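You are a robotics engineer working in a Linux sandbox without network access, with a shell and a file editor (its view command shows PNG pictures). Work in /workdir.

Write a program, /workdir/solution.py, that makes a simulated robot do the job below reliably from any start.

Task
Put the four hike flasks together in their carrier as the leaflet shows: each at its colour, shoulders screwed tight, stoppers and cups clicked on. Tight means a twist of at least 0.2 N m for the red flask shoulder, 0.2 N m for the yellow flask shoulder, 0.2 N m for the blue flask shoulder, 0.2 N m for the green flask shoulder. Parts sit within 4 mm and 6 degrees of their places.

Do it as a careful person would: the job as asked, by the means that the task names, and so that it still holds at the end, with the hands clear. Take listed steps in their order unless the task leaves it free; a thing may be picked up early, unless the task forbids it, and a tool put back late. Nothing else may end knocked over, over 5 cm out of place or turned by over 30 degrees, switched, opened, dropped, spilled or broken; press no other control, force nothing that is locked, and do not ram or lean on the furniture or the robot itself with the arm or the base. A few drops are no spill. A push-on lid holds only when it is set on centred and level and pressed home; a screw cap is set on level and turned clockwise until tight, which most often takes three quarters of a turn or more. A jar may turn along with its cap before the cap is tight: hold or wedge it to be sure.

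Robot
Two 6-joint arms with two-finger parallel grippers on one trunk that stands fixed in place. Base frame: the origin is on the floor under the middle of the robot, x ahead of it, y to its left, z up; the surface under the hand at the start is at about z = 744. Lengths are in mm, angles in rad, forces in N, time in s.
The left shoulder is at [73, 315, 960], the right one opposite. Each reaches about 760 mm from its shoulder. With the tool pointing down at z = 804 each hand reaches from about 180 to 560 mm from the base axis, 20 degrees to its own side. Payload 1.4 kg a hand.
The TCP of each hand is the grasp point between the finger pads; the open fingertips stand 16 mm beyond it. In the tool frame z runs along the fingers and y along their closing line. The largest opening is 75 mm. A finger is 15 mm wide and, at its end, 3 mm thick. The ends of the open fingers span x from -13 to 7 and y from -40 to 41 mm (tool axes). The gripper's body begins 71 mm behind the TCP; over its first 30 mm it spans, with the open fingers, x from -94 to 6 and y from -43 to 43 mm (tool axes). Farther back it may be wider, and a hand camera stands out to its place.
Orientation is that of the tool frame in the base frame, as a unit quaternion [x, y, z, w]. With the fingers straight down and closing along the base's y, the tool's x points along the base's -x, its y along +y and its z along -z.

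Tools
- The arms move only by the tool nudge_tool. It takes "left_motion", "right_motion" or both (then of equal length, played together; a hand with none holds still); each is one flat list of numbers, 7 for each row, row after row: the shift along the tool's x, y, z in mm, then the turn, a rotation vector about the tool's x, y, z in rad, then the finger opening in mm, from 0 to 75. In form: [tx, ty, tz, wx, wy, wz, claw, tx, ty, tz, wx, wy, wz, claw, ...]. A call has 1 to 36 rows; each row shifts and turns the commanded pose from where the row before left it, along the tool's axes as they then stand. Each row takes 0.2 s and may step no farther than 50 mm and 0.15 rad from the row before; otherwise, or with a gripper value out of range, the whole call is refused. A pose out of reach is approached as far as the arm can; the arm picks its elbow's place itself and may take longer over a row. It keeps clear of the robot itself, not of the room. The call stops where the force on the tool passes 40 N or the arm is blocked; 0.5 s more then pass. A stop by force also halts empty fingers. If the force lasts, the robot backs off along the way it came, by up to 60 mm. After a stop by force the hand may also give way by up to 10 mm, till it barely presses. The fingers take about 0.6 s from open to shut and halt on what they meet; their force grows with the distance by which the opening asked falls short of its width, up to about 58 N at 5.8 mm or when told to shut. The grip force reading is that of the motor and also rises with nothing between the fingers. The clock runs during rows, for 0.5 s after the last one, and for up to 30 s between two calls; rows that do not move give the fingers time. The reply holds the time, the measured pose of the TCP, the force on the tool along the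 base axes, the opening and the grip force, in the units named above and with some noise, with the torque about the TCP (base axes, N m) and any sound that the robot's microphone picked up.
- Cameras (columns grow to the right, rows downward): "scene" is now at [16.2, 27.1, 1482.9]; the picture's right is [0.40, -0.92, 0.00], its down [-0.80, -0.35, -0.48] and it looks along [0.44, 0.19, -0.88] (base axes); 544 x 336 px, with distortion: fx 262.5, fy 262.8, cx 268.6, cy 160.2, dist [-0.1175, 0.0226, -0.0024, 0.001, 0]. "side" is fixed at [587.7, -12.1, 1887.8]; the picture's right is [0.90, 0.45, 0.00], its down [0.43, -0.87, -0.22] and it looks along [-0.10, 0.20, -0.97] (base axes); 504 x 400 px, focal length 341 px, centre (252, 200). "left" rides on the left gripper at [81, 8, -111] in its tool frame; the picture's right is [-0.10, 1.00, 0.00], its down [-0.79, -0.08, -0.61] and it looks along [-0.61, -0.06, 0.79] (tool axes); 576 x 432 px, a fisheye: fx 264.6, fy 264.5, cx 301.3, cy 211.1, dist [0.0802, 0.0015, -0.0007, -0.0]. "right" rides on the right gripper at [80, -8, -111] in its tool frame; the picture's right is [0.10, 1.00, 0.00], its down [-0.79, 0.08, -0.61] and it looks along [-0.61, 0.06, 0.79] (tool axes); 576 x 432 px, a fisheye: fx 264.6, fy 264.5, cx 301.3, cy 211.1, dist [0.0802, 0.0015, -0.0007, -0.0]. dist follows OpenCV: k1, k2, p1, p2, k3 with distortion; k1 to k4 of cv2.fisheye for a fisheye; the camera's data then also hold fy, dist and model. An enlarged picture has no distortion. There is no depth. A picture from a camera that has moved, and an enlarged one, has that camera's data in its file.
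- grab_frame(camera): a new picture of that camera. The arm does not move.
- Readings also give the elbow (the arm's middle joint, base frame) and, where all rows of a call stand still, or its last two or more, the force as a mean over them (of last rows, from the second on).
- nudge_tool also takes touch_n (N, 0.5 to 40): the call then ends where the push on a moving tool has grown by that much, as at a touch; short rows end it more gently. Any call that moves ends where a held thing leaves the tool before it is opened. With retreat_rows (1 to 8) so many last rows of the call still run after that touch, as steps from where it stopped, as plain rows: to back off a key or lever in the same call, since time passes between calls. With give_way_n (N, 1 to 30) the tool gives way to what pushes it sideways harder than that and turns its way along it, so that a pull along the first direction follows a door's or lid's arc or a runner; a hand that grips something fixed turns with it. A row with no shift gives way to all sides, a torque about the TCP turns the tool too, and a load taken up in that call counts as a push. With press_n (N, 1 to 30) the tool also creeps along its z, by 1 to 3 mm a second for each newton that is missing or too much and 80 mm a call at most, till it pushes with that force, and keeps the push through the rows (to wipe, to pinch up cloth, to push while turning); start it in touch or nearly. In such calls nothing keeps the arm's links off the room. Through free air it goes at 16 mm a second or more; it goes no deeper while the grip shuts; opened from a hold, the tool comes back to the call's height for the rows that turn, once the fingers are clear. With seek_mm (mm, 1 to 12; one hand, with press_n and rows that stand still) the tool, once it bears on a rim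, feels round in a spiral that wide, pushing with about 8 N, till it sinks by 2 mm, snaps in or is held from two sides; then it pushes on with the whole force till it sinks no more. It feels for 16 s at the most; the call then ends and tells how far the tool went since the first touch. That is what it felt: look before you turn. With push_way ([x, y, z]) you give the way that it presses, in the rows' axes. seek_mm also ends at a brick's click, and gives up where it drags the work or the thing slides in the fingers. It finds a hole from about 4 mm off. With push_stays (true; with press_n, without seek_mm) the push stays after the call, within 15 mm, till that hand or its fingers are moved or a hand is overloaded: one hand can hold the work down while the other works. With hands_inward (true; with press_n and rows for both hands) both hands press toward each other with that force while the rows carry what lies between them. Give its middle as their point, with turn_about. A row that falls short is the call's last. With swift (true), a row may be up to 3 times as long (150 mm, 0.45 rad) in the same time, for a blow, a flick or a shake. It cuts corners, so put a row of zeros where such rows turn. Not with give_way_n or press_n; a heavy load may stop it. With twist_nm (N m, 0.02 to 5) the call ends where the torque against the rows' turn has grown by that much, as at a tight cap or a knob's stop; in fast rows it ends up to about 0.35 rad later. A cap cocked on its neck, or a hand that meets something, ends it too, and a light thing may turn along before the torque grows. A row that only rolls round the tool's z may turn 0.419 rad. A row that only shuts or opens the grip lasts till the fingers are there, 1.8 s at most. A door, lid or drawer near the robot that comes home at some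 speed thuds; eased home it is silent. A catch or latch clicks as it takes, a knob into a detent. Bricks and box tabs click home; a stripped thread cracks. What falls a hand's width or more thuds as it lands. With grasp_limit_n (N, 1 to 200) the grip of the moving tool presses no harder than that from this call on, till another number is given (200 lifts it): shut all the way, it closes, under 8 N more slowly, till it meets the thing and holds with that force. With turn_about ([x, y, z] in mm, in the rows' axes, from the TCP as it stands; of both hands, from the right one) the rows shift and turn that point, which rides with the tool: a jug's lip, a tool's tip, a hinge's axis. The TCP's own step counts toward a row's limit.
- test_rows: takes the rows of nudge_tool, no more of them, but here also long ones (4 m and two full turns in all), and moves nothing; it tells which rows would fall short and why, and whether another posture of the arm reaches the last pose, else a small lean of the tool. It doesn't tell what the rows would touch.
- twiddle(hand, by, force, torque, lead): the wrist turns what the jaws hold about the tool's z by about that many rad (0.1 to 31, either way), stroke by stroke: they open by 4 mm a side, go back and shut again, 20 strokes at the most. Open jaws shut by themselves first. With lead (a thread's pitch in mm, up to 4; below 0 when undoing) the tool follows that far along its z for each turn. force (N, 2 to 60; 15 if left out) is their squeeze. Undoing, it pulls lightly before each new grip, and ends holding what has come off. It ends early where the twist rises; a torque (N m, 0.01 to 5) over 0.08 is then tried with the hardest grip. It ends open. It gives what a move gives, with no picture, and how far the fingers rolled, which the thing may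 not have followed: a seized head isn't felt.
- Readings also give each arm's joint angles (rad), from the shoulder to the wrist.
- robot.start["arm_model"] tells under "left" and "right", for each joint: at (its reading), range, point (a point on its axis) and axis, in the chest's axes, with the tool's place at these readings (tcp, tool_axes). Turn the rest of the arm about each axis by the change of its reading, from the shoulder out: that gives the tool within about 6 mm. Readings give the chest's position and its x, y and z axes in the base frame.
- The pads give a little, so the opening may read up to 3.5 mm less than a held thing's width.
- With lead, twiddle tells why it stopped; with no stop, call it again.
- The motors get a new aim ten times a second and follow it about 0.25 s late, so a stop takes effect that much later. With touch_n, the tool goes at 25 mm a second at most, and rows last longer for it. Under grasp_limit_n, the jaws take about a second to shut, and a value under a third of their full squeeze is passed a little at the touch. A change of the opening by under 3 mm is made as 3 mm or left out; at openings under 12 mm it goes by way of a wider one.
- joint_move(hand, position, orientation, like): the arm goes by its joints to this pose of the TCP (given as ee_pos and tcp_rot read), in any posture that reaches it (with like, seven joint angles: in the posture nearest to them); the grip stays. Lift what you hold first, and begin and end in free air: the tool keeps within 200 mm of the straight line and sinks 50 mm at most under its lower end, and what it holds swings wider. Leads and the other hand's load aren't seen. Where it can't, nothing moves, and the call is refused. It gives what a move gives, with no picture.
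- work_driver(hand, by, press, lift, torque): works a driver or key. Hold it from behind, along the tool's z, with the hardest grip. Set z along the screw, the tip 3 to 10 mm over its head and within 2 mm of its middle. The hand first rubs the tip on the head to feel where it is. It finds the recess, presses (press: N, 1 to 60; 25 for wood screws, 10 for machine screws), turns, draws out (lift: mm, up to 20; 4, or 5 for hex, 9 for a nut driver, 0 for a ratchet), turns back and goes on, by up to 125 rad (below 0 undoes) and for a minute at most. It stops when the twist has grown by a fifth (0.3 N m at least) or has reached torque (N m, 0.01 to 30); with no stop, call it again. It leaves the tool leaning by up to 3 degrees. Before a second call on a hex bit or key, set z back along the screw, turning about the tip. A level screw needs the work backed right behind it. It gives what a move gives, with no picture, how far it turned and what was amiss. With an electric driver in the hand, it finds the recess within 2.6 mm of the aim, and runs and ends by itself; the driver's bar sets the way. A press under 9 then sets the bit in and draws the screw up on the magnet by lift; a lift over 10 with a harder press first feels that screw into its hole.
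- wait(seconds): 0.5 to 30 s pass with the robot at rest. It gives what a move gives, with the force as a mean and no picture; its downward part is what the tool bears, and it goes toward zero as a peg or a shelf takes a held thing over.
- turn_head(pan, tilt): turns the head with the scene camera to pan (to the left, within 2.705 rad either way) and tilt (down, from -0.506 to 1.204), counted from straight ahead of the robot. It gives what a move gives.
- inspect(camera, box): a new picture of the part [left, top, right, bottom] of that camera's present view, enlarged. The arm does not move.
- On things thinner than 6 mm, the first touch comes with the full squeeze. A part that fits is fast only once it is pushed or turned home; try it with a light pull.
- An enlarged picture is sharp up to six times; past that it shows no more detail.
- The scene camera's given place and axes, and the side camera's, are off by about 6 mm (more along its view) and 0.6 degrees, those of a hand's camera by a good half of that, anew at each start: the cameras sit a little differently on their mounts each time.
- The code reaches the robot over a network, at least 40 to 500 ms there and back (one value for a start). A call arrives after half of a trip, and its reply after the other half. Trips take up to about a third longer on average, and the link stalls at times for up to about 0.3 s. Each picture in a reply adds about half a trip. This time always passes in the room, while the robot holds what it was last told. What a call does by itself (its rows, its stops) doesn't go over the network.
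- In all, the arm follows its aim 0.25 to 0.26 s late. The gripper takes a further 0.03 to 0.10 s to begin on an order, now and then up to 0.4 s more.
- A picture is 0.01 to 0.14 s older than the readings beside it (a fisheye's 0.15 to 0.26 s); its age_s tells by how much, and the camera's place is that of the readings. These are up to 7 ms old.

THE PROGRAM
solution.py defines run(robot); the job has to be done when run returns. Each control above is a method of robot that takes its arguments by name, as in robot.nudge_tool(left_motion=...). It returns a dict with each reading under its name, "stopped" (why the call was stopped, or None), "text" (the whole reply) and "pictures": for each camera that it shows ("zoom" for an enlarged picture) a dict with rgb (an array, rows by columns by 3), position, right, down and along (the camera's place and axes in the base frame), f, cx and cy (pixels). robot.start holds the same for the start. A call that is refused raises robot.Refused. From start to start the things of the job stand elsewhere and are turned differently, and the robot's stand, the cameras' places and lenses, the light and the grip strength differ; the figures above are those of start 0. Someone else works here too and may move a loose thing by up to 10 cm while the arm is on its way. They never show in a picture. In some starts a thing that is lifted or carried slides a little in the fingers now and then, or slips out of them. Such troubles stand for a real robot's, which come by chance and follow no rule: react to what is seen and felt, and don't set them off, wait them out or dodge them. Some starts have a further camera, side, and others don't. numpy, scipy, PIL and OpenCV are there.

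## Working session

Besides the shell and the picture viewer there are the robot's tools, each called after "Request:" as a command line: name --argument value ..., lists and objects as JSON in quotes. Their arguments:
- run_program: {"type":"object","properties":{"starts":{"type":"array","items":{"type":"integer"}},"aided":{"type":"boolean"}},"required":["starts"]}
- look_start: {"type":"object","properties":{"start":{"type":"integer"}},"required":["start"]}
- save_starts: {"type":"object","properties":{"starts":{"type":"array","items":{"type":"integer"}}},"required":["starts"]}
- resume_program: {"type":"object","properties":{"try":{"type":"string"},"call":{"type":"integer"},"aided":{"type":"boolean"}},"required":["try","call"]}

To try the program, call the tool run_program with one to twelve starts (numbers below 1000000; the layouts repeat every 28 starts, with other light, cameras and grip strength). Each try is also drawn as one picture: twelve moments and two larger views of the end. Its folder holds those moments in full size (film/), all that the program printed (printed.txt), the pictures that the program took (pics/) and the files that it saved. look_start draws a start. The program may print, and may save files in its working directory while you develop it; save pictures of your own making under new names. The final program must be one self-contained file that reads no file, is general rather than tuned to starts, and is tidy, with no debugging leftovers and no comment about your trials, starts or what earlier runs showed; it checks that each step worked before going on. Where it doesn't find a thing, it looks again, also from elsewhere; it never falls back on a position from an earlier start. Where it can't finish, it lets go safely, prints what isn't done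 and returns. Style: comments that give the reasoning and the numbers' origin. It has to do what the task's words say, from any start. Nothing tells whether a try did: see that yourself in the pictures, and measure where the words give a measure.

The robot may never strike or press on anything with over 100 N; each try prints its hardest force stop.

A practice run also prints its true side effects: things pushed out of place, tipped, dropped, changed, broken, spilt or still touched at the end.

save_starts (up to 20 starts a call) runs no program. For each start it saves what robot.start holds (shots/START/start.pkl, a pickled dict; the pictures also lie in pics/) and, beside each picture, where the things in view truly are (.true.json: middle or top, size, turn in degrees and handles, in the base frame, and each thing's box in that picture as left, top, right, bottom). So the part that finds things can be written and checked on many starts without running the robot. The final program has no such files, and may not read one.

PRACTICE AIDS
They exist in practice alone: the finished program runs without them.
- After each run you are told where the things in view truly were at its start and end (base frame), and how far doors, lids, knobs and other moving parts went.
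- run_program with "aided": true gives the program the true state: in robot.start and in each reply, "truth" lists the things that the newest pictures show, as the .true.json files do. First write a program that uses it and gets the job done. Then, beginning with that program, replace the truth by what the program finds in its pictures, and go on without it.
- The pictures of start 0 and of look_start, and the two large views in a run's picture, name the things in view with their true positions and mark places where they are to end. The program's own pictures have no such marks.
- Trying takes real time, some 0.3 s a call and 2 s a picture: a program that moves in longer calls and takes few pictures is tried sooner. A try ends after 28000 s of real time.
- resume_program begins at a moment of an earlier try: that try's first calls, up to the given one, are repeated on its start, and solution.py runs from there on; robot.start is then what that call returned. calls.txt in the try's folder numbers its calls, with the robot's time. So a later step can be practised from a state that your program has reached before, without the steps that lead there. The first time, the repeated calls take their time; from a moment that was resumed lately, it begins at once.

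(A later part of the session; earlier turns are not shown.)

```bash
cd /workdir && cat src/g_sight.py && cat src/f_plan.py
```

```text
# ---------------------------------------------------------------------------- looking

# Postures in which the arms are high, and out of the head's view and of each other's way.
PARKED = {"left": np.array([1.9, 0.15, 1.45, 1.0, 0, 0]),
          "right": np.array([-0.6, 0, 1.6, 1.2, 0, 0])}
# Poses (place, heading, tilt) from which the hand cameras overlook the table. All joints differ
# among them, which tells the joints' errors apart.
LOOKOUTS = {
    "right": [((400, -50, 1020), 1.2, 0.6), ((300, 50, 990), 0.1, 0.45),
              ((350, -20, 980), 0.9, 0.2), ((330, -250, 1000), 0.2, 0.6)],
    "left": [((330, 400, 990), -0.5, 0.45), ((330, 60, 1000), 0.3, 0.5),
             ((360, 250, 980), 0, 0.15), ((400, 300, 1040), 0.1, 0.7),
             ((280, 560, 990), 0.7, 0.4)],
}
HEAD_PANS = (0.35, -0.15, 0.8)  # from the first, the head sees all that the arms can reach
LOOSE = np.array([1, 1, 0, 0, 0, 0.004])  # how a thing on the table shifts, for each mm


class Sight:
    """Keeps the world in step with what the cameras see."""

    def __init__(self, rig):
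        self.rig, self.world = rig, rig.world
        self.calibrated = set()

    def picture(self, camera, part=None):
        reply = (self.rig.call("inspect", camera=camera, box=[int(edge) for edge in part])
                 if part is not None else self.rig.call("grab_frame", camera=camera))
        return next(iter(reply["pictures"].values()))

    def review(self, picture, camera):
        """Fit all known things to the picture, those first that tell most about the camera."""
        world, matches = self.world, {}
        eye = camera.pose()[:3, 3]
        for thing in sorted(world.known(), key=lambda thing: (
                thing is not world.carrier, thing is world.leaflet,
                np.linalg.norm(thing.middle() - eye) / thing.shape.reach)):
            matches[thing] = match = world.match(picture, camera, thing)
            if match.good:
                match.accept()
                self.calibrated.add(camera)
            elif camera not in self.calibrated:
                break
        return matches

    def look(self, arm):
        """Look through a hand's camera. Gives the picture and each thing's match with it."""
        hand, picture = arm.hand, Picture(self.picture(arm.side))
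        if not hand.camera.parent:
            mount = inverse(forward(arm.side, hand.q)[0]) @ picture.pose_read
            hand.camera.attach(hand, hand.pose() @ mount, HAND_MOUNT)
        for thing in self.world.known():
            thing.doubt(0.15 * LOOSE)
        return picture, self.review(picture, hand.camera)

    def tour(self, arm):
        """Look from each of an arm's lookouts."""
        for place, heading, tilt in LOOKOUTS[arm.side]:
            self.rig.travel(arm, tool_pose(place, heading, tilt))
            picture, _ = self.look(arm)
            fingers = self.world.match(picture, arm.hand.camera, arm.hand.gripper)
            if fingers.good and arm.opening == OPEN:
                fingers.accept()
            yield picture

    def overview(self, pan):
        """The head's view of the table, from 3 x 3 enlargements: a stopper is 10 px wide in one."""
        for arm in self.rig.arms:
            self.rig.park(arm)
        self.rig.call("turn_head", pan=pan, tilt=1.0)
        size = np.tile(self.rig.robot.start["pictures"]["scene"]["rgb"].shape[1::-1], 2)
        picture = Picture(stitch([
            self.picture("scene", np.clip((i, j, i + 1, j + 1) * size / 3 + (-2, -2, 2, 2), 0, size))
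            for i, j in box(range(3), range(3))]))
        self.world.head.attach(None, picture.pose_read, HEAD_MOUNT)
        self.calibrated.add(self.world.head)
        for thing, match in self.review(picture, self.world.head).items():
            if match.gone and thing.parent is self.world.table:
                thing.parent = None
        return picture

    def search(self, picture, camera, things, cells, fallen=False):
        """Search the cells for these things, standing upright or, if fallen, in any way."""
        for _, like in itertools.groupby(things, key=str):
            like = list(like)
            if like[0].kind in STEPS:
                leans = [(0, 0)] + fallen * [(0, np.pi), *box(HEADINGS[::2], [np.pi / 2])]
                stances = [stance(like[0].shape, *lean) for lean in leans]
            else:  # the carrier may be turned any way; the leaflet faces the robot
                turns = np.arange(0, 2 * np.pi, 0.06) if like[0].kind == "carrier" \
                    else np.arange(-0.5, 0.5, 0.025)
                stances = [frame(about(2, turn)) for turn in turns]
            self.world.search(picture, camera, like, stances, cells)

    def lost(self):
        return [thing for thing in (self.world.carrier, *self.world.parts) if not thing.parent]

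    def search_all(self, picture, camera, fallen):
        world = self.world
        # The search takes long for a thing that may be turned, so begin in the likeliest area.
        for cells in (cells_around(WORK_MIDDLE, 200), cells_around(WORK_MIDDLE, 1000)):
            if not world.carrier.parent:
                self.search(picture, camera, [world.carrier], cells)
        if world.carrier.parent:
            if not world.leaflet.parent:
                behind = world.carrier.middle() + (200, 0, 0)
                self.search(picture, camera, [world.leaflet], cells_around(behind, 150))
            self.search(picture, camera, sorted(self.lost(), key=lambda part: -part.shape.height),
                        cells_around(WORK_MIDDLE, 1000), fallen)

    def views(self):
        """Ever more views of the table, with their cameras."""
        yield self.overview(HEAD_PANS[0]), self.world.head
        for arm in self.rig.arms if self.world.carrier.parent else ():
            for picture in self.tour(arm):
                if arm.hand.camera in self.calibrated:
                    yield picture, arm.hand.camera
        for pan in HEAD_PANS[1:]:
            yield self.overview(pan), self.world.head

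    def find_lost(self, fallen):
        """Look for all things whose place is not known, from one view after the other."""
        for picture, camera in self.views():
            self.search_all(picture, camera, fallen)
            if not self.lost():
                return

    def confirm(self, arm, thing):
        """Make sure that the thing is where the hand is about to work on it."""
        before = thing.middle()
        thing.doubt(3 * LOOSE)
        picture, matches = self.look(arm)
        for other, match in matches.items():
            if other.parent is self.world.table and other is not self.world.leaflet and (
                    match.gone or (other is thing and not match.good)):
                # Someone may have moved it, by up to 100 mm. If it is not found, a thing that
                # is only in the way is still kept clear of at its old place.
                old = other.pose()
                self.search(picture, arm.hand.camera, [other], cells_around(other.middle(), 110))
                if not other.parent and other is not thing:
                    other.put(self.world.table, old, 3 * LOOSE)
        if not thing.parent or np.linalg.norm(thing.middle() - before) > 12:
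            raise Mishap(f"the {thing} is no longer where it was")


# ---------------------------------------------------------------------------- planning

# The leaflet's steps. The pads hold a part at the height grip, give or take the leeway, where
# it has this width. Its foot meets the flask at the height mouth, comes to rest at rest and
# ends at seat, all counted from the floor of the well. At about this tilt the hand sees both
# the part and its seat.
Step = namedtuple("Step", "grip leeway width mouth rest seat tilt")
STEPS = {
    "case": Step(98, 6, 59.5, 33, 0, 0, 0.5),
    "liner": Step(137, 3, 31, 125.5, 5, 5, 0.5),
    "shoulder": Step(13.5, 2, 59.7, 151, 120, 114, 0.3),
    "stopper": Step(27.5, 2, 31.2, 154, 139, 138, 0.4),
    "cup": Step(30, 5, 58.5, 169, 132.5, 130.5, 0.4),
}
HOVER = 10.0     # a part is lined up this far over the mouth,
ARRIVE = 35.0    # after it was carried to this height over it
HEADINGS = np.radians(np.arange(-180, 180, 10))
HOPELESS = 30.0  # the cost from which a move is not tried


def opening_for(part):
    return min(STEPS[part.kind].width + 26, OPEN)


def grip_at(part, tilt):
    """The tool's pose in the axes of the part that it holds."""
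    return tool_pose(STEPS[part.kind].grip * UP, 0, tilt) @ frame(place=-PAD)


def holding(place, grip, like):
    """The tool's pose for this grip on a round part at this place, heading like another pose."""
    heading = bearing(place[:3, :3].T @ like[:3, 1]) - bearing(grip[:3, 1])
    return place @ frame(about(2, heading)) @ grip


def lowest(shape, turn):
    """How far a round shape reaches below its origin when it is turned like this."""
    return -np.min(shape.profile @ (-np.linalg.norm(turn[:2, 2]), turn[2, 2]))


def stance(shape, heading, lean):
    """A round shape's pose on the table, with its middle over the origin."""
    turn = about(2, heading) @ about(1, lean)
    return frame(turn, [*(-turn @ shape.middle)[:2], lowest(shape, turn)])


def backed_off(tool, shape, place):
    """The tool drawn up and a little back, till the fingers are 22 mm over the part."""
    top = place[2, 3] + lowest(shape, -place[:3, :3])
    return shifted(tool, [*(-25 * tool[:2, 2]), top + 30 - carry(tool, PAD)[2]])


def hand_balls(opening):
    """Balls (x, y, z, radius) in tool axes that cover fingers, body, motor and camera."""
    balls = [(x, sign * (opening + thick) / 2, z, thick / 2) for sign in (-1, 1)
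             for z, back, thick in ((14, -7, 4), (4, -15, 5.5), (-10, -24, 6.5), (-24, -38, 11),
                                    (-40, -64, 18), (-56, -93, 24))
             for x in np.linspace(back + thick / 2, 7 - thick / 2, 3 - back // 40)]
    balls += box((-78, -44, -10), (-28, 0, 28), [-84], [19])
    return np.array(balls + [(-44, 0, -115, 31), (-44, 0, -145, 31), (15, 0, -120, 16),
                             (48, 0, -124, 16), (83, 0, -120, 23)])


class Room:
    """What an arm has to keep clear of, as things stand now."""

    def __init__(self, hand, opening, but=()):
        world, self.hand, self.balls = hand.world, hand, hand_balls(opening)
        self.floor, self.solids = world.table.pose()[2, 3], [(PLATE, np.eye(4))]
        for thing in world.known():
            if thing.parent is hand:
                skin = np.vstack([circle(thing.shape.radius, z, np.arange(0, 6.2, 0.63))[0]
                                  for z in np.linspace(0, thing.shape.height, 5)])
                skin = carry(inverse(hand.pose()) @ thing.pose(), skin)
                self.balls = np.vstack([self.balls, np.pad(skin, ((0, 0), (0, 1)))])
            elif thing not in but:
                self.solids.append((thing.shape, inverse(thing.pose())))
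        self.radii = np.r_[self.balls[:, 3], 36, 42, 45, 42, 42]

    def gaps(self, postures):
        """For each posture, the arm's distance from the table and from each solid."""
        centres = []
        for q in postures:
            tool, axes, (*_, elbow, fourth, wrist, _) = forward(self.hand.side,
                                                                q + self.hand.error())
            centres.append(np.vstack([carry(tool, self.balls[:, :3]), wrist, wrist - 63 * axes[4],
                                      np.linspace(fourth, elbow, 5)[:3]]))
        centres = np.array(centres) + self.hand.shift()
        gaps = [shape.distance(carry(back, centres)) for shape, back in self.solids]
        return np.min([centres[..., 2] - self.floor, *gaps] - self.radii, axis=2).T

    def costs(self, shape, place, grip, rise):
        """How bad each heading is for taking or leaving a part at a place, by way of this rise:
        for being near things, near the joints' limits, and for a twisted wrist."""
        costs, postures = np.full(len(HEADINGS), np.inf), []
        for i, heading in enumerate(HEADINGS):
            tool = place @ frame(about(2, heading)) @ grip
            q, room = self.hand.joints_for(tool)
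            if room > 0 and tool[2, 2] < 0 and abs(tool[2, 1]) < 0.3:
                others, rooms = zip(self.hand.joints_for(shifted(tool, rise * UP)),
                                    self.hand.joints_for(backed_off(tool, shape, place)))
                if min(rooms) > 0:
                    costs[i] = (0.12 / (min(room, *rooms) + 0.02) + q[4] ** 2 + 0.15 * q[5] ** 2
                                + 10 * abs(tool[2, 1]))
                    postures += [q, *others]
        if postures:
            gaps = self.gaps(postures).reshape(len(postures) // 3, 3, -1).min(axis=1)
            costs[costs < np.inf] += nearness(gaps)
        return costs

    def route(self, start, goal):
        """A short and clear path of joint angles: up and in, across, out and down."""
        def corners(q):
            pose, plane = self.hand.pose_at(q), about(2, q[0])
            return np.clip([self.hand.joints_for(shifted(pose, plane @ (-back, 0, up)))[0]
                            for up in (0, 50, 110, 190) for back in (0, 70, 160)],
                           JOINT_MIN + 0.03, JOINT_MAX - 0.03)

        def length(a, b):
            return np.linalg.norm((a - b) * (1, 1, 0.8, 0.5, 0.4, 0.3))

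        def leg(a, b):
            return np.linspace(a, b, int(length(a, b) / 0.05) + 2)

        def ends(q):
            return [(c, length(q, c), self.gaps(leg(q, c)).min(axis=0)) for c in corners(q)]

        def cost(way, gaps):
            return 0.8 * way + nearness(gaps - 10)  # a moving arm strays by some 10 mm

        choices = [(a, b, out + length(a, b) + down, np.minimum(first, last))
                   for (a, out, first), (b, down, last) in box(ends(start), ends(goal))]
        best, path = np.inf, None
        for a, b, way, gaps in sorted(choices, key=lambda choice: cost(*choice[2:])):
            if cost(way, gaps) > best - 0.05:
                break
            total = cost(way, np.minimum(gaps, self.gaps(leg(a, b)).min(axis=0)))
            if total < best:
                best, path = total, [*leg(start, a), *leg(a, b), *leg(b, goal)]
        if best > cost(0, self.gaps([start, goal]).min(axis=0)) + HOPELESS:
            raise Mishap(f"the {self.hand.side} arm has no clear way")
        return path


def nearness(gaps):
    """A cost for each gap under 50 mm: 1 at 10 mm, and hopeless at a touch."""
    return (12 / np.clip(gaps, 0.3, 50) - 12 / 50 + np.maximum(-gaps, 0)).sum(axis=-1)


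def best_stroke(costs):
    """The cost and the two end headings of the best span for screwing stroke by stroke."""
    spans = [(costs[i:j + 1].max() + 2.5 / (HEADINGS[j] - HEADINGS[i]), HEADINGS[j], HEADINGS[i])
             for i in range(len(costs)) for j in range(i + 2, min(i + 14, len(costs)))]
    return min(spans)


# The arm takes the part with this grip and about this pose of the tool, and brings it to the
# place: its seat, or else a spot on the table from which it can be taken better.
Move = namedtuple("Move", "cost arm part grip tool place final")


class Planner:
    """Chooses arm, grip and way for a part. The same tilt of the hand has to do at both ends of
    a move, but as all parts are round, the headings are free."""

    def __init__(self, arms, part, flask):
        self.arms, self.part, self.flask, self.step = arms, part, flask, STEPS[part.kind]
        self.seat = flask.place(self.step.seat)
        self.seat_costs = {}

    def leaving(self, arm, grip, place, final):
        """The cost of leaving the part at the place, and the tool's pose for it."""
        room = Room(arm.hand, opening_for(self.part), [self.part, *self.flask.parts * final])
        costs = room.costs(self.part.shape, place, grip,
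                           ARRIVE + final * (self.step.mouth - self.step.seat))
        cost, heading = costs.min(), HEADINGS[costs.argmin()]
        if final and self.part.kind == "shoulder":
            cost, *ends = best_stroke(costs)
            heading = np.mean(ends)
        cost += final * 15 * (np.arccos(-grip[2, 2]) - self.step.tilt) ** 2
        return cost, place @ frame(about(2, heading)) @ grip

    def takings(self, place):
        """The ways to take the part from this place, best first, as moves without a goal."""
        upright = place[2, 2] > 0.9
        moves = []
        for arm in self.arms:
            room = Room(arm.hand, opening_for(self.part), [self.part])
            for tilt in np.arange(0.1, 1.45, 0.1) if upright else np.arange(-3.1, 3.15, 0.2):
                grip = grip_at(self.part, tilt)
                costs = room.costs(self.part.shape, place, grip, ARRIVE)
                gaps = self.part.shape.distance(carry(grip, room.balls[:, :3])) - room.balls[:, 3]
                if costs.min() < HOPELESS and gaps.min() > 4:
                    tool = place @ frame(about(2, HEADINGS[costs.argmin()])) @ grip
                    cost = costs.min() + 3 * (np.arccos(-tool[2, 2]) - self.step.tilt) ** 2
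                    moves.append(Move(cost, arm, self.part, grip, tool, None, False))
        return sorted(moves, key=lambda move: move.cost)

    def direct(self, takings):
        """The best of these takings, with the seat as its goal."""
        best = Move(np.inf, *[None] * 6)
        for move in takings:
            key = move.arm, move.grip.tobytes()
            if key not in self.seat_costs:
                self.seat_costs[key] = self.leaving(move.arm, move.grip, self.seat, True)[0]
            if move.cost + self.seat_costs[key] < best.cost:
                best = move._replace(cost=move.cost + self.seat_costs[key], place=self.seat,
                                     final=True)
        return best

    def by_way_of(self, takings, places, best):
        """The best move to one of these places, given with the cost from there on, if it
        beats the best so far. Setting a part down and taking it again costs 3 in itself."""
        for place, onward in places:
            for move in takings:
                cost = move.cost + onward + 3
                if cost < best.cost:
                    cost += self.leaving(move.arm, move.grip, place, False)[0]
                    if cost < best.cost:
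                        best = move._replace(cost=cost, place=place)
        return best

    def next_move(self, spots):
        """The best first move; spots are free points of the table."""
        shape, takings = self.part.shape, self.takings(self.part.pose())
        best = self.direct(takings)
        if takings and best.cost > takings[0].cost + 6:
            places = [frame(place=spot) for spot in spots]
            best = self.by_way_of(takings, [(place, self.direct(self.takings(place)).cost)
                                            for place in places], best)
        if best.cost > HOPELESS and self.part.pose()[2, 2] < 0.9:
            # It cannot be stood up in one go: lay it down with its top toward an arm first.
            places = [shifted(stance(shape, bearing(base - spot), np.pi / 2), spot)
                      for spot in spots[:3] for base in ARM_BASE.values()]
            best = self.by_way_of(takings, [(place, 0) for place in places], best)
        return best
```

```bash
cd /workdir && cat src/d_world.py && cat src/e_arm.py
```

```text
# ---------------------------------------------------------------------------- what is where

# Standard deviations of a pose: three shifts and three turns in its parent's axes.
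FIXED = np.zeros(6)
HEAD_MOUNT = np.array([6, 6, 10, 0.012, 0.012, 0.012])      # as the robot's data sheet says
HAND_MOUNT = np.array([4, 4, 4, 0.008, 0.008, 0.008])
# How far each joint truly is from its reading: by an offset that stays all through a job,
# and by a play that changes with posture and load. Measured with the hand cameras.
JOINT_OFFSETS = np.array([0.012, 0.012, 0.035, 0.035, 0.03, 0.035])
JOINT_PLAY = np.array([0.002, 0.002, 0.003, 0.004, 0.004, 0.005])


class Body:
    """Something with a pose on a parent body. Six entries of the filter's state correct it."""

    def __init__(self, world, entries=6):
        self.world, self.entries = world, world.new_entries(entries)
        self.parent, self.local, self.pivot = None, np.eye(4), np.zeros(3)

    def attach(self, parent, pose, doubt, middle=np.zeros(3)):
        """Put the body at this pose of the base frame, to ride on the parent from now on."""
        self.parent = parent
        self.local = inverse(parent.pose()) @ pose if parent else pose
        self.pivot = carry(self.local, middle)
        self.world.reset(self.entries, doubt)

    def doubt(self, more):
        self.world.covariance[self.entries, self.entries] += np.square(more)

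    def pose(self):
        own = twist(self.world.state[self.entries], self.pivot) @ self.local
        return self.parent.pose() @ own if self.parent else own

    def columns(self, pivot):
        """How the body shifts and turns with each entry of the state."""
        columns = np.zeros((6, len(self.world.state)))
        above = np.eye(4)
        if self.parent:
            columns, above = self.parent.columns(pivot), self.parent.pose()
        centre = carry(above, self.pivot + self.world.state[self.entries[:3]])
        columns[:3, self.entries[:3]] = above[:3, :3]
        columns[:, self.entries[3:]] = twist_columns(above[:3, :3].T, centre, pivot)
        return columns


class Thing(Body):
    """A part, the carrier or the leaflet. It has no parent while its place is unknown."""

    def __init__(self, world, kind, colour=None):
        super().__init__(world)
        self.kind, self.colour, self.shape = kind, colour, SHAPES[kind]

    def __str__(self):
        return f"{self.colour} {self.kind}" if self.colour in COLOURS else self.kind

    def put(self, parent, pose, doubt):
        self.attach(parent, pose, doubt, self.shape.middle)

    def middle(self):
        return carry(self.pose(), self.shape.middle)

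    def distance(self, points):
        return self.shape.distance(carry(inverse(self.pose()), points))


class Hand(Body):
    """Where a tool truly is: at the joint readings plus each joint's offset and play, and
    shifted as a whole."""

    def __init__(self, world, side):
        super().__init__(world, 15)
        self.side, self.camera = side, Body(world)
        self.q, self.width = np.zeros(6), 75.0
        self.gripper = Thing(world, "gripper")
        self.gripper.put(self, self.pose(), FIXED)
        # In the middle of the work space the readings are right but for some millimetres,
        # so there the shift makes up for what the offsets do.
        root = np.diag([*JOINT_OFFSETS, *JOINT_PLAY, 5, 5, 5])
        middle = np.array([0, 0.3, 1.6, 1.2, 0, 0])
        root[12:, :6] = -jacobian(side, middle, forward(side, middle)[0][:3, 3])[:3] * JOINT_OFFSETS
        world.covariance[np.ix_(self.entries, self.entries)] = root @ root.T

    def read(self, q, width):
        """Take new readings. The farther the arm has gone, the less is left of its old play."""
        keep = np.exp(-abs(q - self.q).sum() / 0.3)
        play, covariance = self.entries[6:12], self.world.covariance
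        self.world.state[play] *= keep
        covariance[play] *= keep
        covariance[:, play] *= keep
        covariance[play, play] += (1 - keep ** 2) * JOINT_PLAY ** 2
        self.q, self.width = q, width

    def error(self):
        return self.world.state[self.entries[:12]].reshape(2, 6).sum(axis=0)

    def shift(self):
        return self.world.state[self.entries[12:]]

    def pose(self):
        return self.pose_at(self.q)

    def pose_at(self, q):
        return shifted(forward(self.side, q + self.error())[0], self.shift())

    def joints_for(self, pose):
        """The readings at which the tool is truly at this pose, and their room to the limits."""
        q, room = backward(self.side, shifted(pose, -self.shift()))
        q = q - self.error()
        return q, min(room, (q - JOINT_MIN).min(), (JOINT_MAX - q).min())

    def columns(self, pivot):
        columns = np.zeros((6, len(self.world.state)))
        joints = jacobian(self.side, self.q + self.error(), pivot - self.shift())
        columns[:, self.entries] = np.hstack([joints, joints, np.eye(6, 3)])
        return columns

    def solids(self):
        pose = self.pose()
        fingers = [(shape, pose @ frame(place=(0, sign * self.width / 2, 0)))
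                   for sign, shape in FINGERS.items()]
        return fingers + [(self.gripper.shape, pose)]


class World:
    """A Kalman filter over the poses of all things and the errors of arms and cameras."""

    def __init__(self):
        self.state, self.covariance = np.zeros(0), np.zeros((0, 0))
        self.random = np.random.default_rng(0)
        self.table, self.head = Body(self), Body(self)
        self.table.attach(None, frame(place=742 * UP), [0, 0, 8, 0, 0, 0])
        self.hands = {side: Hand(self, side) for side in ARM_BASE}
        self.carrier, self.leaflet = Thing(self, "carrier"), Thing(self, "leaflet")
        self.parts = [Thing(self, kind, "grey" if kind in ("liner", "stopper") else colour)
                      for kind in ("case", "liner", "shoulder", "stopper", "cup")
                      for colour in COLOURS]

    def new_entries(self, count):
        self.state = np.pad(self.state, (0, count))
        self.covariance = np.pad(self.covariance, (0, count))
        return np.arange(len(self.state) - count, len(self.state))

    def reset(self, entries, doubt):
        self.state[entries] = self.covariance[entries] = self.covariance[:, entries] = 0
        self.covariance[entries, entries] = np.square(doubt)

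    def known(self):
        return [thing for thing in (self.carrier, self.leaflet, *self.parts) if thing.parent]

    def blockers(self, but):
        """All that may stand in a camera's way, as shapes with their poses."""
        found = [(thing.shape, thing.pose()) for thing in self.known() if thing is not but]
        found += [solid for hand in self.hands.values() if hand.gripper is not but
                  for solid in hand.solids()]
        return found + [(PLATE, np.eye(4))]

    def match(self, picture, camera, thing, roam=True):
        return Match(picture, camera, thing, self.blockers(thing), roam)

    def room(self, points, but=None):
        """How far each point is from the nearest known thing."""
        distances = [thing.distance(points) for thing in self.known() if thing is not but]
        return np.min(distances + [np.full(points.shape[:-1], np.inf)], axis=0)

    def scan(self, picture, camera, thing, stances, cells):
        """Poses on the table at which the picture looks most like the thing, best first.

        The outline is worked out once for each cell of the table and slid about in it."""
        blockers, eye, shape = self.blockers(thing), camera.pose(), thing.shape
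        places = np.c_[cells, np.full(len(cells), self.table.pose()[2, 3])]
        found = []
        for place, seen in zip(places, carry(inverse(eye), places + shape.middle)):
            if seen[2] < 30 or not picture.inside(picture.pixels(seen), -20):
                continue
            count = int(np.clip(CELL * picture.f / np.linalg.norm(seen) / 2.5, 8, 40))
            slides = ((np.arange(count) + 0.5) / count - 0.5) * CELL
            motions = np.array(box(slides, slides, *[[0]] * 4))
            for stance in stances:
                outline = Outline(picture, eye, shape, shifted(stance, place), blockers, 7)
                if outline.share < 0.4:
                    continue
                colour = outline.colour_scores(motions, thing.colour)
                likely, colour = motions[colour > 0.35], colour[colour > 0.35]
                if len(likely):
                    scores = outline.edge_scores(likely, 2) * np.minimum(colour / 0.8, 1)
                    found.append((scores.max() * outline.share ** 0.3,
                                  shifted(outline.pose, likely[scores.argmax(), :3])))
        return [pose for score, pose in sorted(found, key=lambda f: -f[0])[:60] if score > 0.2]

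    def search(self, picture, camera, things, stances, cells):
        """Find these like things in the picture, among the cells of the table."""
        poses = self.scan(picture, camera, things[0], stances, cells)
        for thing in things:
            def trial(pose):
                thing.put(self.table, pose, [50, 50, 0, 0, 0, 0.3])
                return self.match(picture, camera, thing, roam=False)
            free = [pose for pose in poses if self.room(carry(pose, thing.shape.middle), thing) > 9]
            match = trial(max(free[:8], key=lambda pose: trial(pose).rank)) if free else None
            if match and match.good:
                match.accept()
            else:
                thing.parent = None


CELL = 50.0
WORK_MIDDLE = np.array([525.0, 225.0])


def cells_around(place, radius):
    """Points that cover the work area within this radius of a place."""
    cells = np.array(box(np.arange(150, 901, CELL), np.arange(-450, 901, CELL)))
    return cells[np.linalg.norm(cells - place[:2], axis=1) < radius + CELL * 0.7]


class Match:
    """A thing's outline fitted to a picture: an iterated update of the filter, which takes
    effect only when it is accepted. With roam, the thing may be anywhere within its doubt."""

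    def __init__(self, picture, camera, thing, blockers, roam):
        self.picture, self.camera, self.thing, self.blockers = picture, camera, thing, blockers
        self.world = thing.world
        self.before = self.state = self.world.state
        self.flaw = np.zeros(6)  # the part of the thing's motion that is put down to errors
        self.score = self.rank = 0.0
        self.good = False
        self.visible = self.redraw()
        plain = self.outline.share > 0.7 and self.outline.scale * thing.shape.width > 9
        if self.visible and (not roam or self.capture()):
            self.fit()
        self.gone = plain and self.score < 0.3  # it should be in plain sight, and is not
        self.world.state = self.before

    def relative(self, thing, pivot):
        return thing.columns(pivot) - self.camera.columns(pivot)

    def redraw(self):
        """Draw the outline at the present guess. False if too little of it is in sight."""
        self.world.state, thing = self.state, self.thing
        pose = twist(self.flaw, thing.middle()) @ thing.pose()
        outline = Outline(self.picture, self.camera.pose(), thing.shape, pose, self.blockers)
        # Blur and lens shift an edge by some 0.4 px, the shapes are off by some 0.15 mm.
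        # That also errs the thing's size, and so its distance, and its turn.
        error = np.hypot(0.4 / outline.scale, 0.15)
        depth = np.r_[outline.pivot - outline.eye, 0, 0, 0] * error / thing.shape.width
        turn = 2 * error / thing.shape.reach
        self.noise = np.diag([error ** 2] * 3 + [turn ** 2] * 3) + np.outer(depth, depth)
        columns = self.relative(thing, outline.pivot)
        self.outline, self.gain = outline, self.world.covariance @ columns.T
        self.spread = columns @ self.gain + self.noise
        self.moved = columns @ (self.state - self.before) + self.flaw
        return outline.share > 0.25 and len(outline.pixels) >= 12

    def move_to(self, motion):
        weights = np.linalg.solve(self.spread, motion)
        self.state, self.flaw = self.before + self.gain @ weights, self.noise @ weights
        return self.redraw()

    def capture(self):
        """Get near the right edges: try many likely poses, then more around the best ones."""
        values, vectors = np.linalg.eigh(self.spread - self.noise)
        root = vectors * np.sqrt(np.maximum(values, 0))
        blur = np.sqrt(np.mean(np.sum((self.outline.motion @ root) ** 2, axis=(1, 2))) / 2)
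        width, best, random = 1.5, np.zeros((1, 6)), self.world.random
        while blur * width > 0.7:
            tries = best[random.integers(len(best), size=3000)]
            tries = np.vstack([best, tries + width * random.normal(size=tries.shape)])
            motions, slack = tries @ root.T - self.moved, 5 if blur * width > 15 else 2
            scores = (self.outline.edge_scores(motions, slack)
                      + 0.3 * self.outline.colour_scores(motions, self.thing.colour))
            if self.thing is self.world.carrier and blur * width > 6 * self.outline.scale:
                scores += 3 * self.company_scores(motions, slack)
            best = tries[np.argsort(0.002 * (tries ** 2).sum(axis=1) - scores)[:20]]
            if not self.move_to(root @ best[0]):
                return False
            width /= 2.5
        return True

    def company_scores(self, motions, slack):
        """While the camera's own pose is in doubt, all other things in view help to find it."""
        scores = [np.zeros(len(motions))]
        for other in self.world.known():
            outline = Outline(self.picture, self.camera.pose(), other.shape, other.pose(), (), 8)
            if outline.share > 0.5:
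                along = self.relative(other, outline.pivot) @ self.gain @ np.linalg.inv(self.spread)
                scores.append(outline.edge_scores(motions @ along.T, slack))
        return np.mean(scores, axis=0)

    def fit(self):
        """Draw each outline point to the likeliest edge across it, in ever narrower bands."""
        for reach in (4, 3, 2, 2):
            outline = self.outline
            grain = max(1.0, 0.35 * outline.scale)  # in a close view, 0.35 mm count as a pixel
            offsets, strengths = self.picture.edges_across(outline.pixels, outline.normals,
                                                           int(reach * grain) + 2)
            rows = np.einsum("pd,pdk->pk", outline.normals, outline.motion)
            step, each = np.zeros(6), np.arange(len(rows))
            for narrow in (0.6, 0.5, 0.4):
                miss = offsets - (rows @ step)[:, None]
                likely = strengths ** 2 * np.exp(-0.5 * (miss / (narrow * reach * grain)) ** 2)
                chosen = each, likely.argmax(axis=1)
                trust = likely[chosen] / (likely[chosen] + 0.08)
                # Neighbouring points share their errors, so they count as 60 at the most.
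                weighted = rows.T * trust * min(1, 60 / len(rows)) / (0.2 * reach * grain) ** 2
                self.information = weighted @ rows
                pull = weighted @ offsets[chosen] + self.information @ self.moved
                step = self.spread @ self.blend() @ pull - self.moved
            if not self.move_to(self.moved + step):
                return
        support = np.mean((abs(miss[chosen]) < 1.2 * grain) & (trust > 0.2))
        tint = self.outline.colour_scores(np.zeros((1, 6)), self.thing.colour)[0]
        self.surprise = np.sqrt(self.moved @ np.linalg.solve(self.spread, self.moved))
        self.score = support * min(tint / 0.7, 1)
        self.rank = support * tint * self.outline.share ** 0.5  # to choose between places
        self.good = self.score > 0.5 and self.surprise < 6

    def blend(self):
        return np.linalg.inv(np.eye(6) + self.information @ self.spread)

    def accept(self):
        less = self.gain @ self.blend() @ self.information @ self.gain.T
        self.world.state = self.state
        self.world.covariance = self.world.covariance - (less + less.T) / 2


# ---------------------------------------------------------------------------- moving an arm

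# Measured on the arms: each joint is a spring toward its aim, and dry friction leaves it short
# of that aim by an angle that hardly depends on anything but the way it came.
STIFFNESS = np.array([80, 80, 80, 10, 10, 10]) * 1e3   # N mm per rad
FRICTION = np.array([5.3, 17, 19, 18, 11.5, 11.3]) * 1e-3
SHAKE = FRICTION * (1, 1, -1, 1, 1, 1)  # with these signs all joints slide, but the TCP hardly moves
ROW_SHIFT, ROW_TURN, ROWS_PER_CALL = 47.0, 0.14, 36     # just within what nudge_tool takes
OPEN = 75.0
PAD = np.array([-1.0, 0.0, 9.0])  # where parts are held: at any tilt the fingers end 8 mm lower


class Mishap(Exception):
    """A step did not work out. It can be tried again after a new look."""


def step_between(pose, goal):
    """The shift and turn from one pose to another, in the axes of the first."""
    step = inverse(pose) @ goal
    return np.r_[step[:3, 3], rotation_vector(step[:3, :3])]


def in_rows(step):
    return max(np.linalg.norm(step[:3]) / ROW_SHIFT, np.linalg.norm(step[3:]) / ROW_TURN)


class Arm:
    """Steers one arm by its joints, making up for their friction and softness."""

    def __init__(self, rig, hand):
        self.rig, self.hand, self.side = rig, hand, hand.side
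        self.aim, self.opening, self.parked = None, OPEN, False
        self.sag = np.zeros(6)  # how far the joints hang from their aim, friction apart

    def anchor(self):
        """Rows count from the robot's aim, which it does not tell: so give it a known one."""
        self.aim = np.clip(self.hand.q + self.sag, JOINT_MIN, JOINT_MAX)
        pose = forward(self.side, self.aim)[0]
        self.rig.call("joint_move", hand=self.side, position=pose[:3, 3].tolist(),
                      orientation=Rotation.from_matrix(pose[:3, :3]).as_quat().tolist())

    def play(self, aims, **options):
        """Send the joints through these aims, a row for each unless that is too far."""
        if self.aim is None:
            self.anchor()
        rows, waiting = [], list(np.clip(aims, JOINT_MIN, JOINT_MAX))
        while waiting:
            step = step_between(forward(self.side, self.aim)[0], forward(self.side, waiting[0])[0])
            if in_rows(step) > 1:
                waiting.insert(0, self.aim + (waiting[0] - self.aim) / np.ceil(in_rows(step)))
            else:
                rows.append([*step, self.opening])
                self.aim = waiting.pop(0)
        for first in range(0, len(rows), ROWS_PER_CALL):
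            options[self.side + "_motion"] = np.ravel(rows[first:first + ROWS_PER_CALL]).tolist()
            stopped = self.rig.call("nudge_tool", **options)["stopped"]
            if stopped:
                self.aim = None
                raise Mishap(f"the {self.side} arm was stopped: {stopped}")

    def timed(self, path, speed):
        """Rows along a path of joint angles, easing in and out. Speed is a share of the most."""
        poses = [forward(self.side, q)[0] for q in path]
        run = np.cumsum([0] + [in_rows(step_between(*pair)) + 1e-9
                               for pair in zip(poses, poses[1:])])
        count = int(run[-1] * np.pi / 2 / speed) + 2
        at = run[-1] * (1 - np.cos(np.linspace(0, np.pi, count + 1))) / 2
        return np.array([np.interp(at, run, angles) for angles in np.transpose(path)]).T

    def joints_for(self, pose):
        q, room = self.hand.joints_for(pose)
        if room < -0.03:
            raise Mishap(f"the {self.side} arm does not reach {pose[:3, 3].round()}")
        return q

    def lead(self, q, force):
        """How far the aim must lead the joints for the pads to push straight down."""
        truly = q + self.hand.error()
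        pads = carry(forward(self.side, truly)[0], PAD)
        return self.sag - force * jacobian(self.side, truly, pads)[2] / STIFFNESS

    def follow(self, path, speed=0.9, force=0):
        """Move along the path, aiming ahead of each joint by its friction."""
        rows = self.timed([self.hand.q, *path], speed)
        ways = np.clip(np.diff(rows, axis=0) / 2e-4, -1, 1)
        aims = [q + self.lead(q, force) + way * FRICTION for q, way in zip(rows[1:], ways)]
        self.play(aims + aims[-1:] * 2)

    def line(self, goal, speed=0.3):
        start = self.hand.pose()
        step = step_between(start, goal)
        self.follow([self.joints_for(start @ frame(rotation(part[3:]), part[:3]))
                     for part in np.linspace(step / 6, step, 6)], speed)

    def shake(self, goal, rows=0, strength=1.9):
        """Shift the aim to the goal in so many rows while shaking the joints loose. The shaking
        then dies away, which leaves them where springs and load balance, as if without friction."""
        start = self.hand.q + self.sag if self.aim is None else self.aim
        aims = [*np.linspace(start, goal, rows + 1)[1:], *[goal] * 12]
        sizes = [strength] * rows + list(np.linspace(strength, 0.6, 12))
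        self.play([aim + size * SHAKE * (-1) ** ((i - rows) // 2 % 2)
                   for i, (aim, size) in enumerate(zip(aims, sizes))] + [goal] * 2)

    def settle(self, pose, sideways, height):
        """Come to rest at the pose, within these tolerances if that can be done."""
        q = self.joints_for(pose)
        for share in (0.9, 0.7, 0.5, 0.5, 0.5, 0.5):
            self.shake(q + self.sag)
            self.sag = np.clip(self.sag + share * (q - self.hand.q), -2 * FRICTION, 2 * FRICTION)
            if self.is_at(pose, sideways, height):
                return
        if not self.is_at(pose, sideways + 2.5, height + 2.5):
            self.aim, self.sag = None, np.zeros(6)
            raise Mishap(f"the {self.side} hand does not get to {pose[:3, 3].round()}")

    def is_at(self, pose, sideways, height):
        miss = pose[:3, 3] - self.hand.pose()[:3, 3]
        return np.linalg.norm(miss[:2]) < sideways and abs(miss[2]) < height

    def push(self, force, strength=1.0):
        """Push straight down from where the hand is."""
        self.shake(self.hand.q + self.lead(self.hand.q, force), 2, strength)

    def relax(self):
        """Take all push and twist off, so that the hand does not jump when it lets go."""
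        rest = self.hand.q + self.sag
        self.play(np.linspace(rest if self.aim is None else self.aim, rest, 4)[[1, 2, 3, 3]])

    def fingers(self, opening):
        self.opening = opening
        self.play([self.hand.q + self.sag if self.aim is None else self.aim] * 4)


class Rig:
    """The robot, with the world kept up to date on all that it reads."""

    def __init__(self, robot):
        self.robot, self.world, self.heard = robot, World(), ""
        self.arms = [Arm(self, self.world.hands[side]) for side in ("right", "left")]
        self.take(robot.start)

    def take(self, reply):
        self.reply = reply
        for side, hand in self.world.hands.items():
            turn = Rotation.from_quat(reply[side + "_tcp_rot"]).as_matrix()
            # The pose is read more finely than the joint angles, so they are taken from it.
            hand.read(backward(side, frame(turn, reply[side + "_ee_pos"]))[0],
                      reply[side + "_width"])

    def call(self, control, **arguments):
        try:
            reply = getattr(self.robot, control)(**arguments)
        except self.robot.Refused as refusal:
            for arm in self.arms:
                arm.aim = None
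            raise Mishap(f"the robot refused {control}: {refusal}") from refusal
        self.heard += "".join(line for line in reply["text"].splitlines() if "heard" in line)
        if "left_ee_pos" in reply:
            self.take(reply)
        return reply

    def go(self, arm, goal):
        path = Room(arm.hand, max(arm.opening, arm.hand.width)).route(arm.hand.q, goal)
        arm.aim, arm.parked = None, False  # over many rows the aim drifts, so anchor it anew
        arm.follow(path)
        if not arm.is_at(arm.hand.pose_at(goal), 20, 30):
            arm.aim = None
            raise Mishap(f"the {arm.side} arm fell short of its goal")

    def park(self, arm):
        if not arm.parked:
            self.go(arm, PARKED[arm.side])
            arm.parked = True

    def travel(self, arm, pose):
        """Bring a hand to a pose in free air. The other arm makes way first."""
        for other in self.arms:
            if other is not arm:
                self.park(other)
        self.go(arm, arm.joints_for(pose))
```

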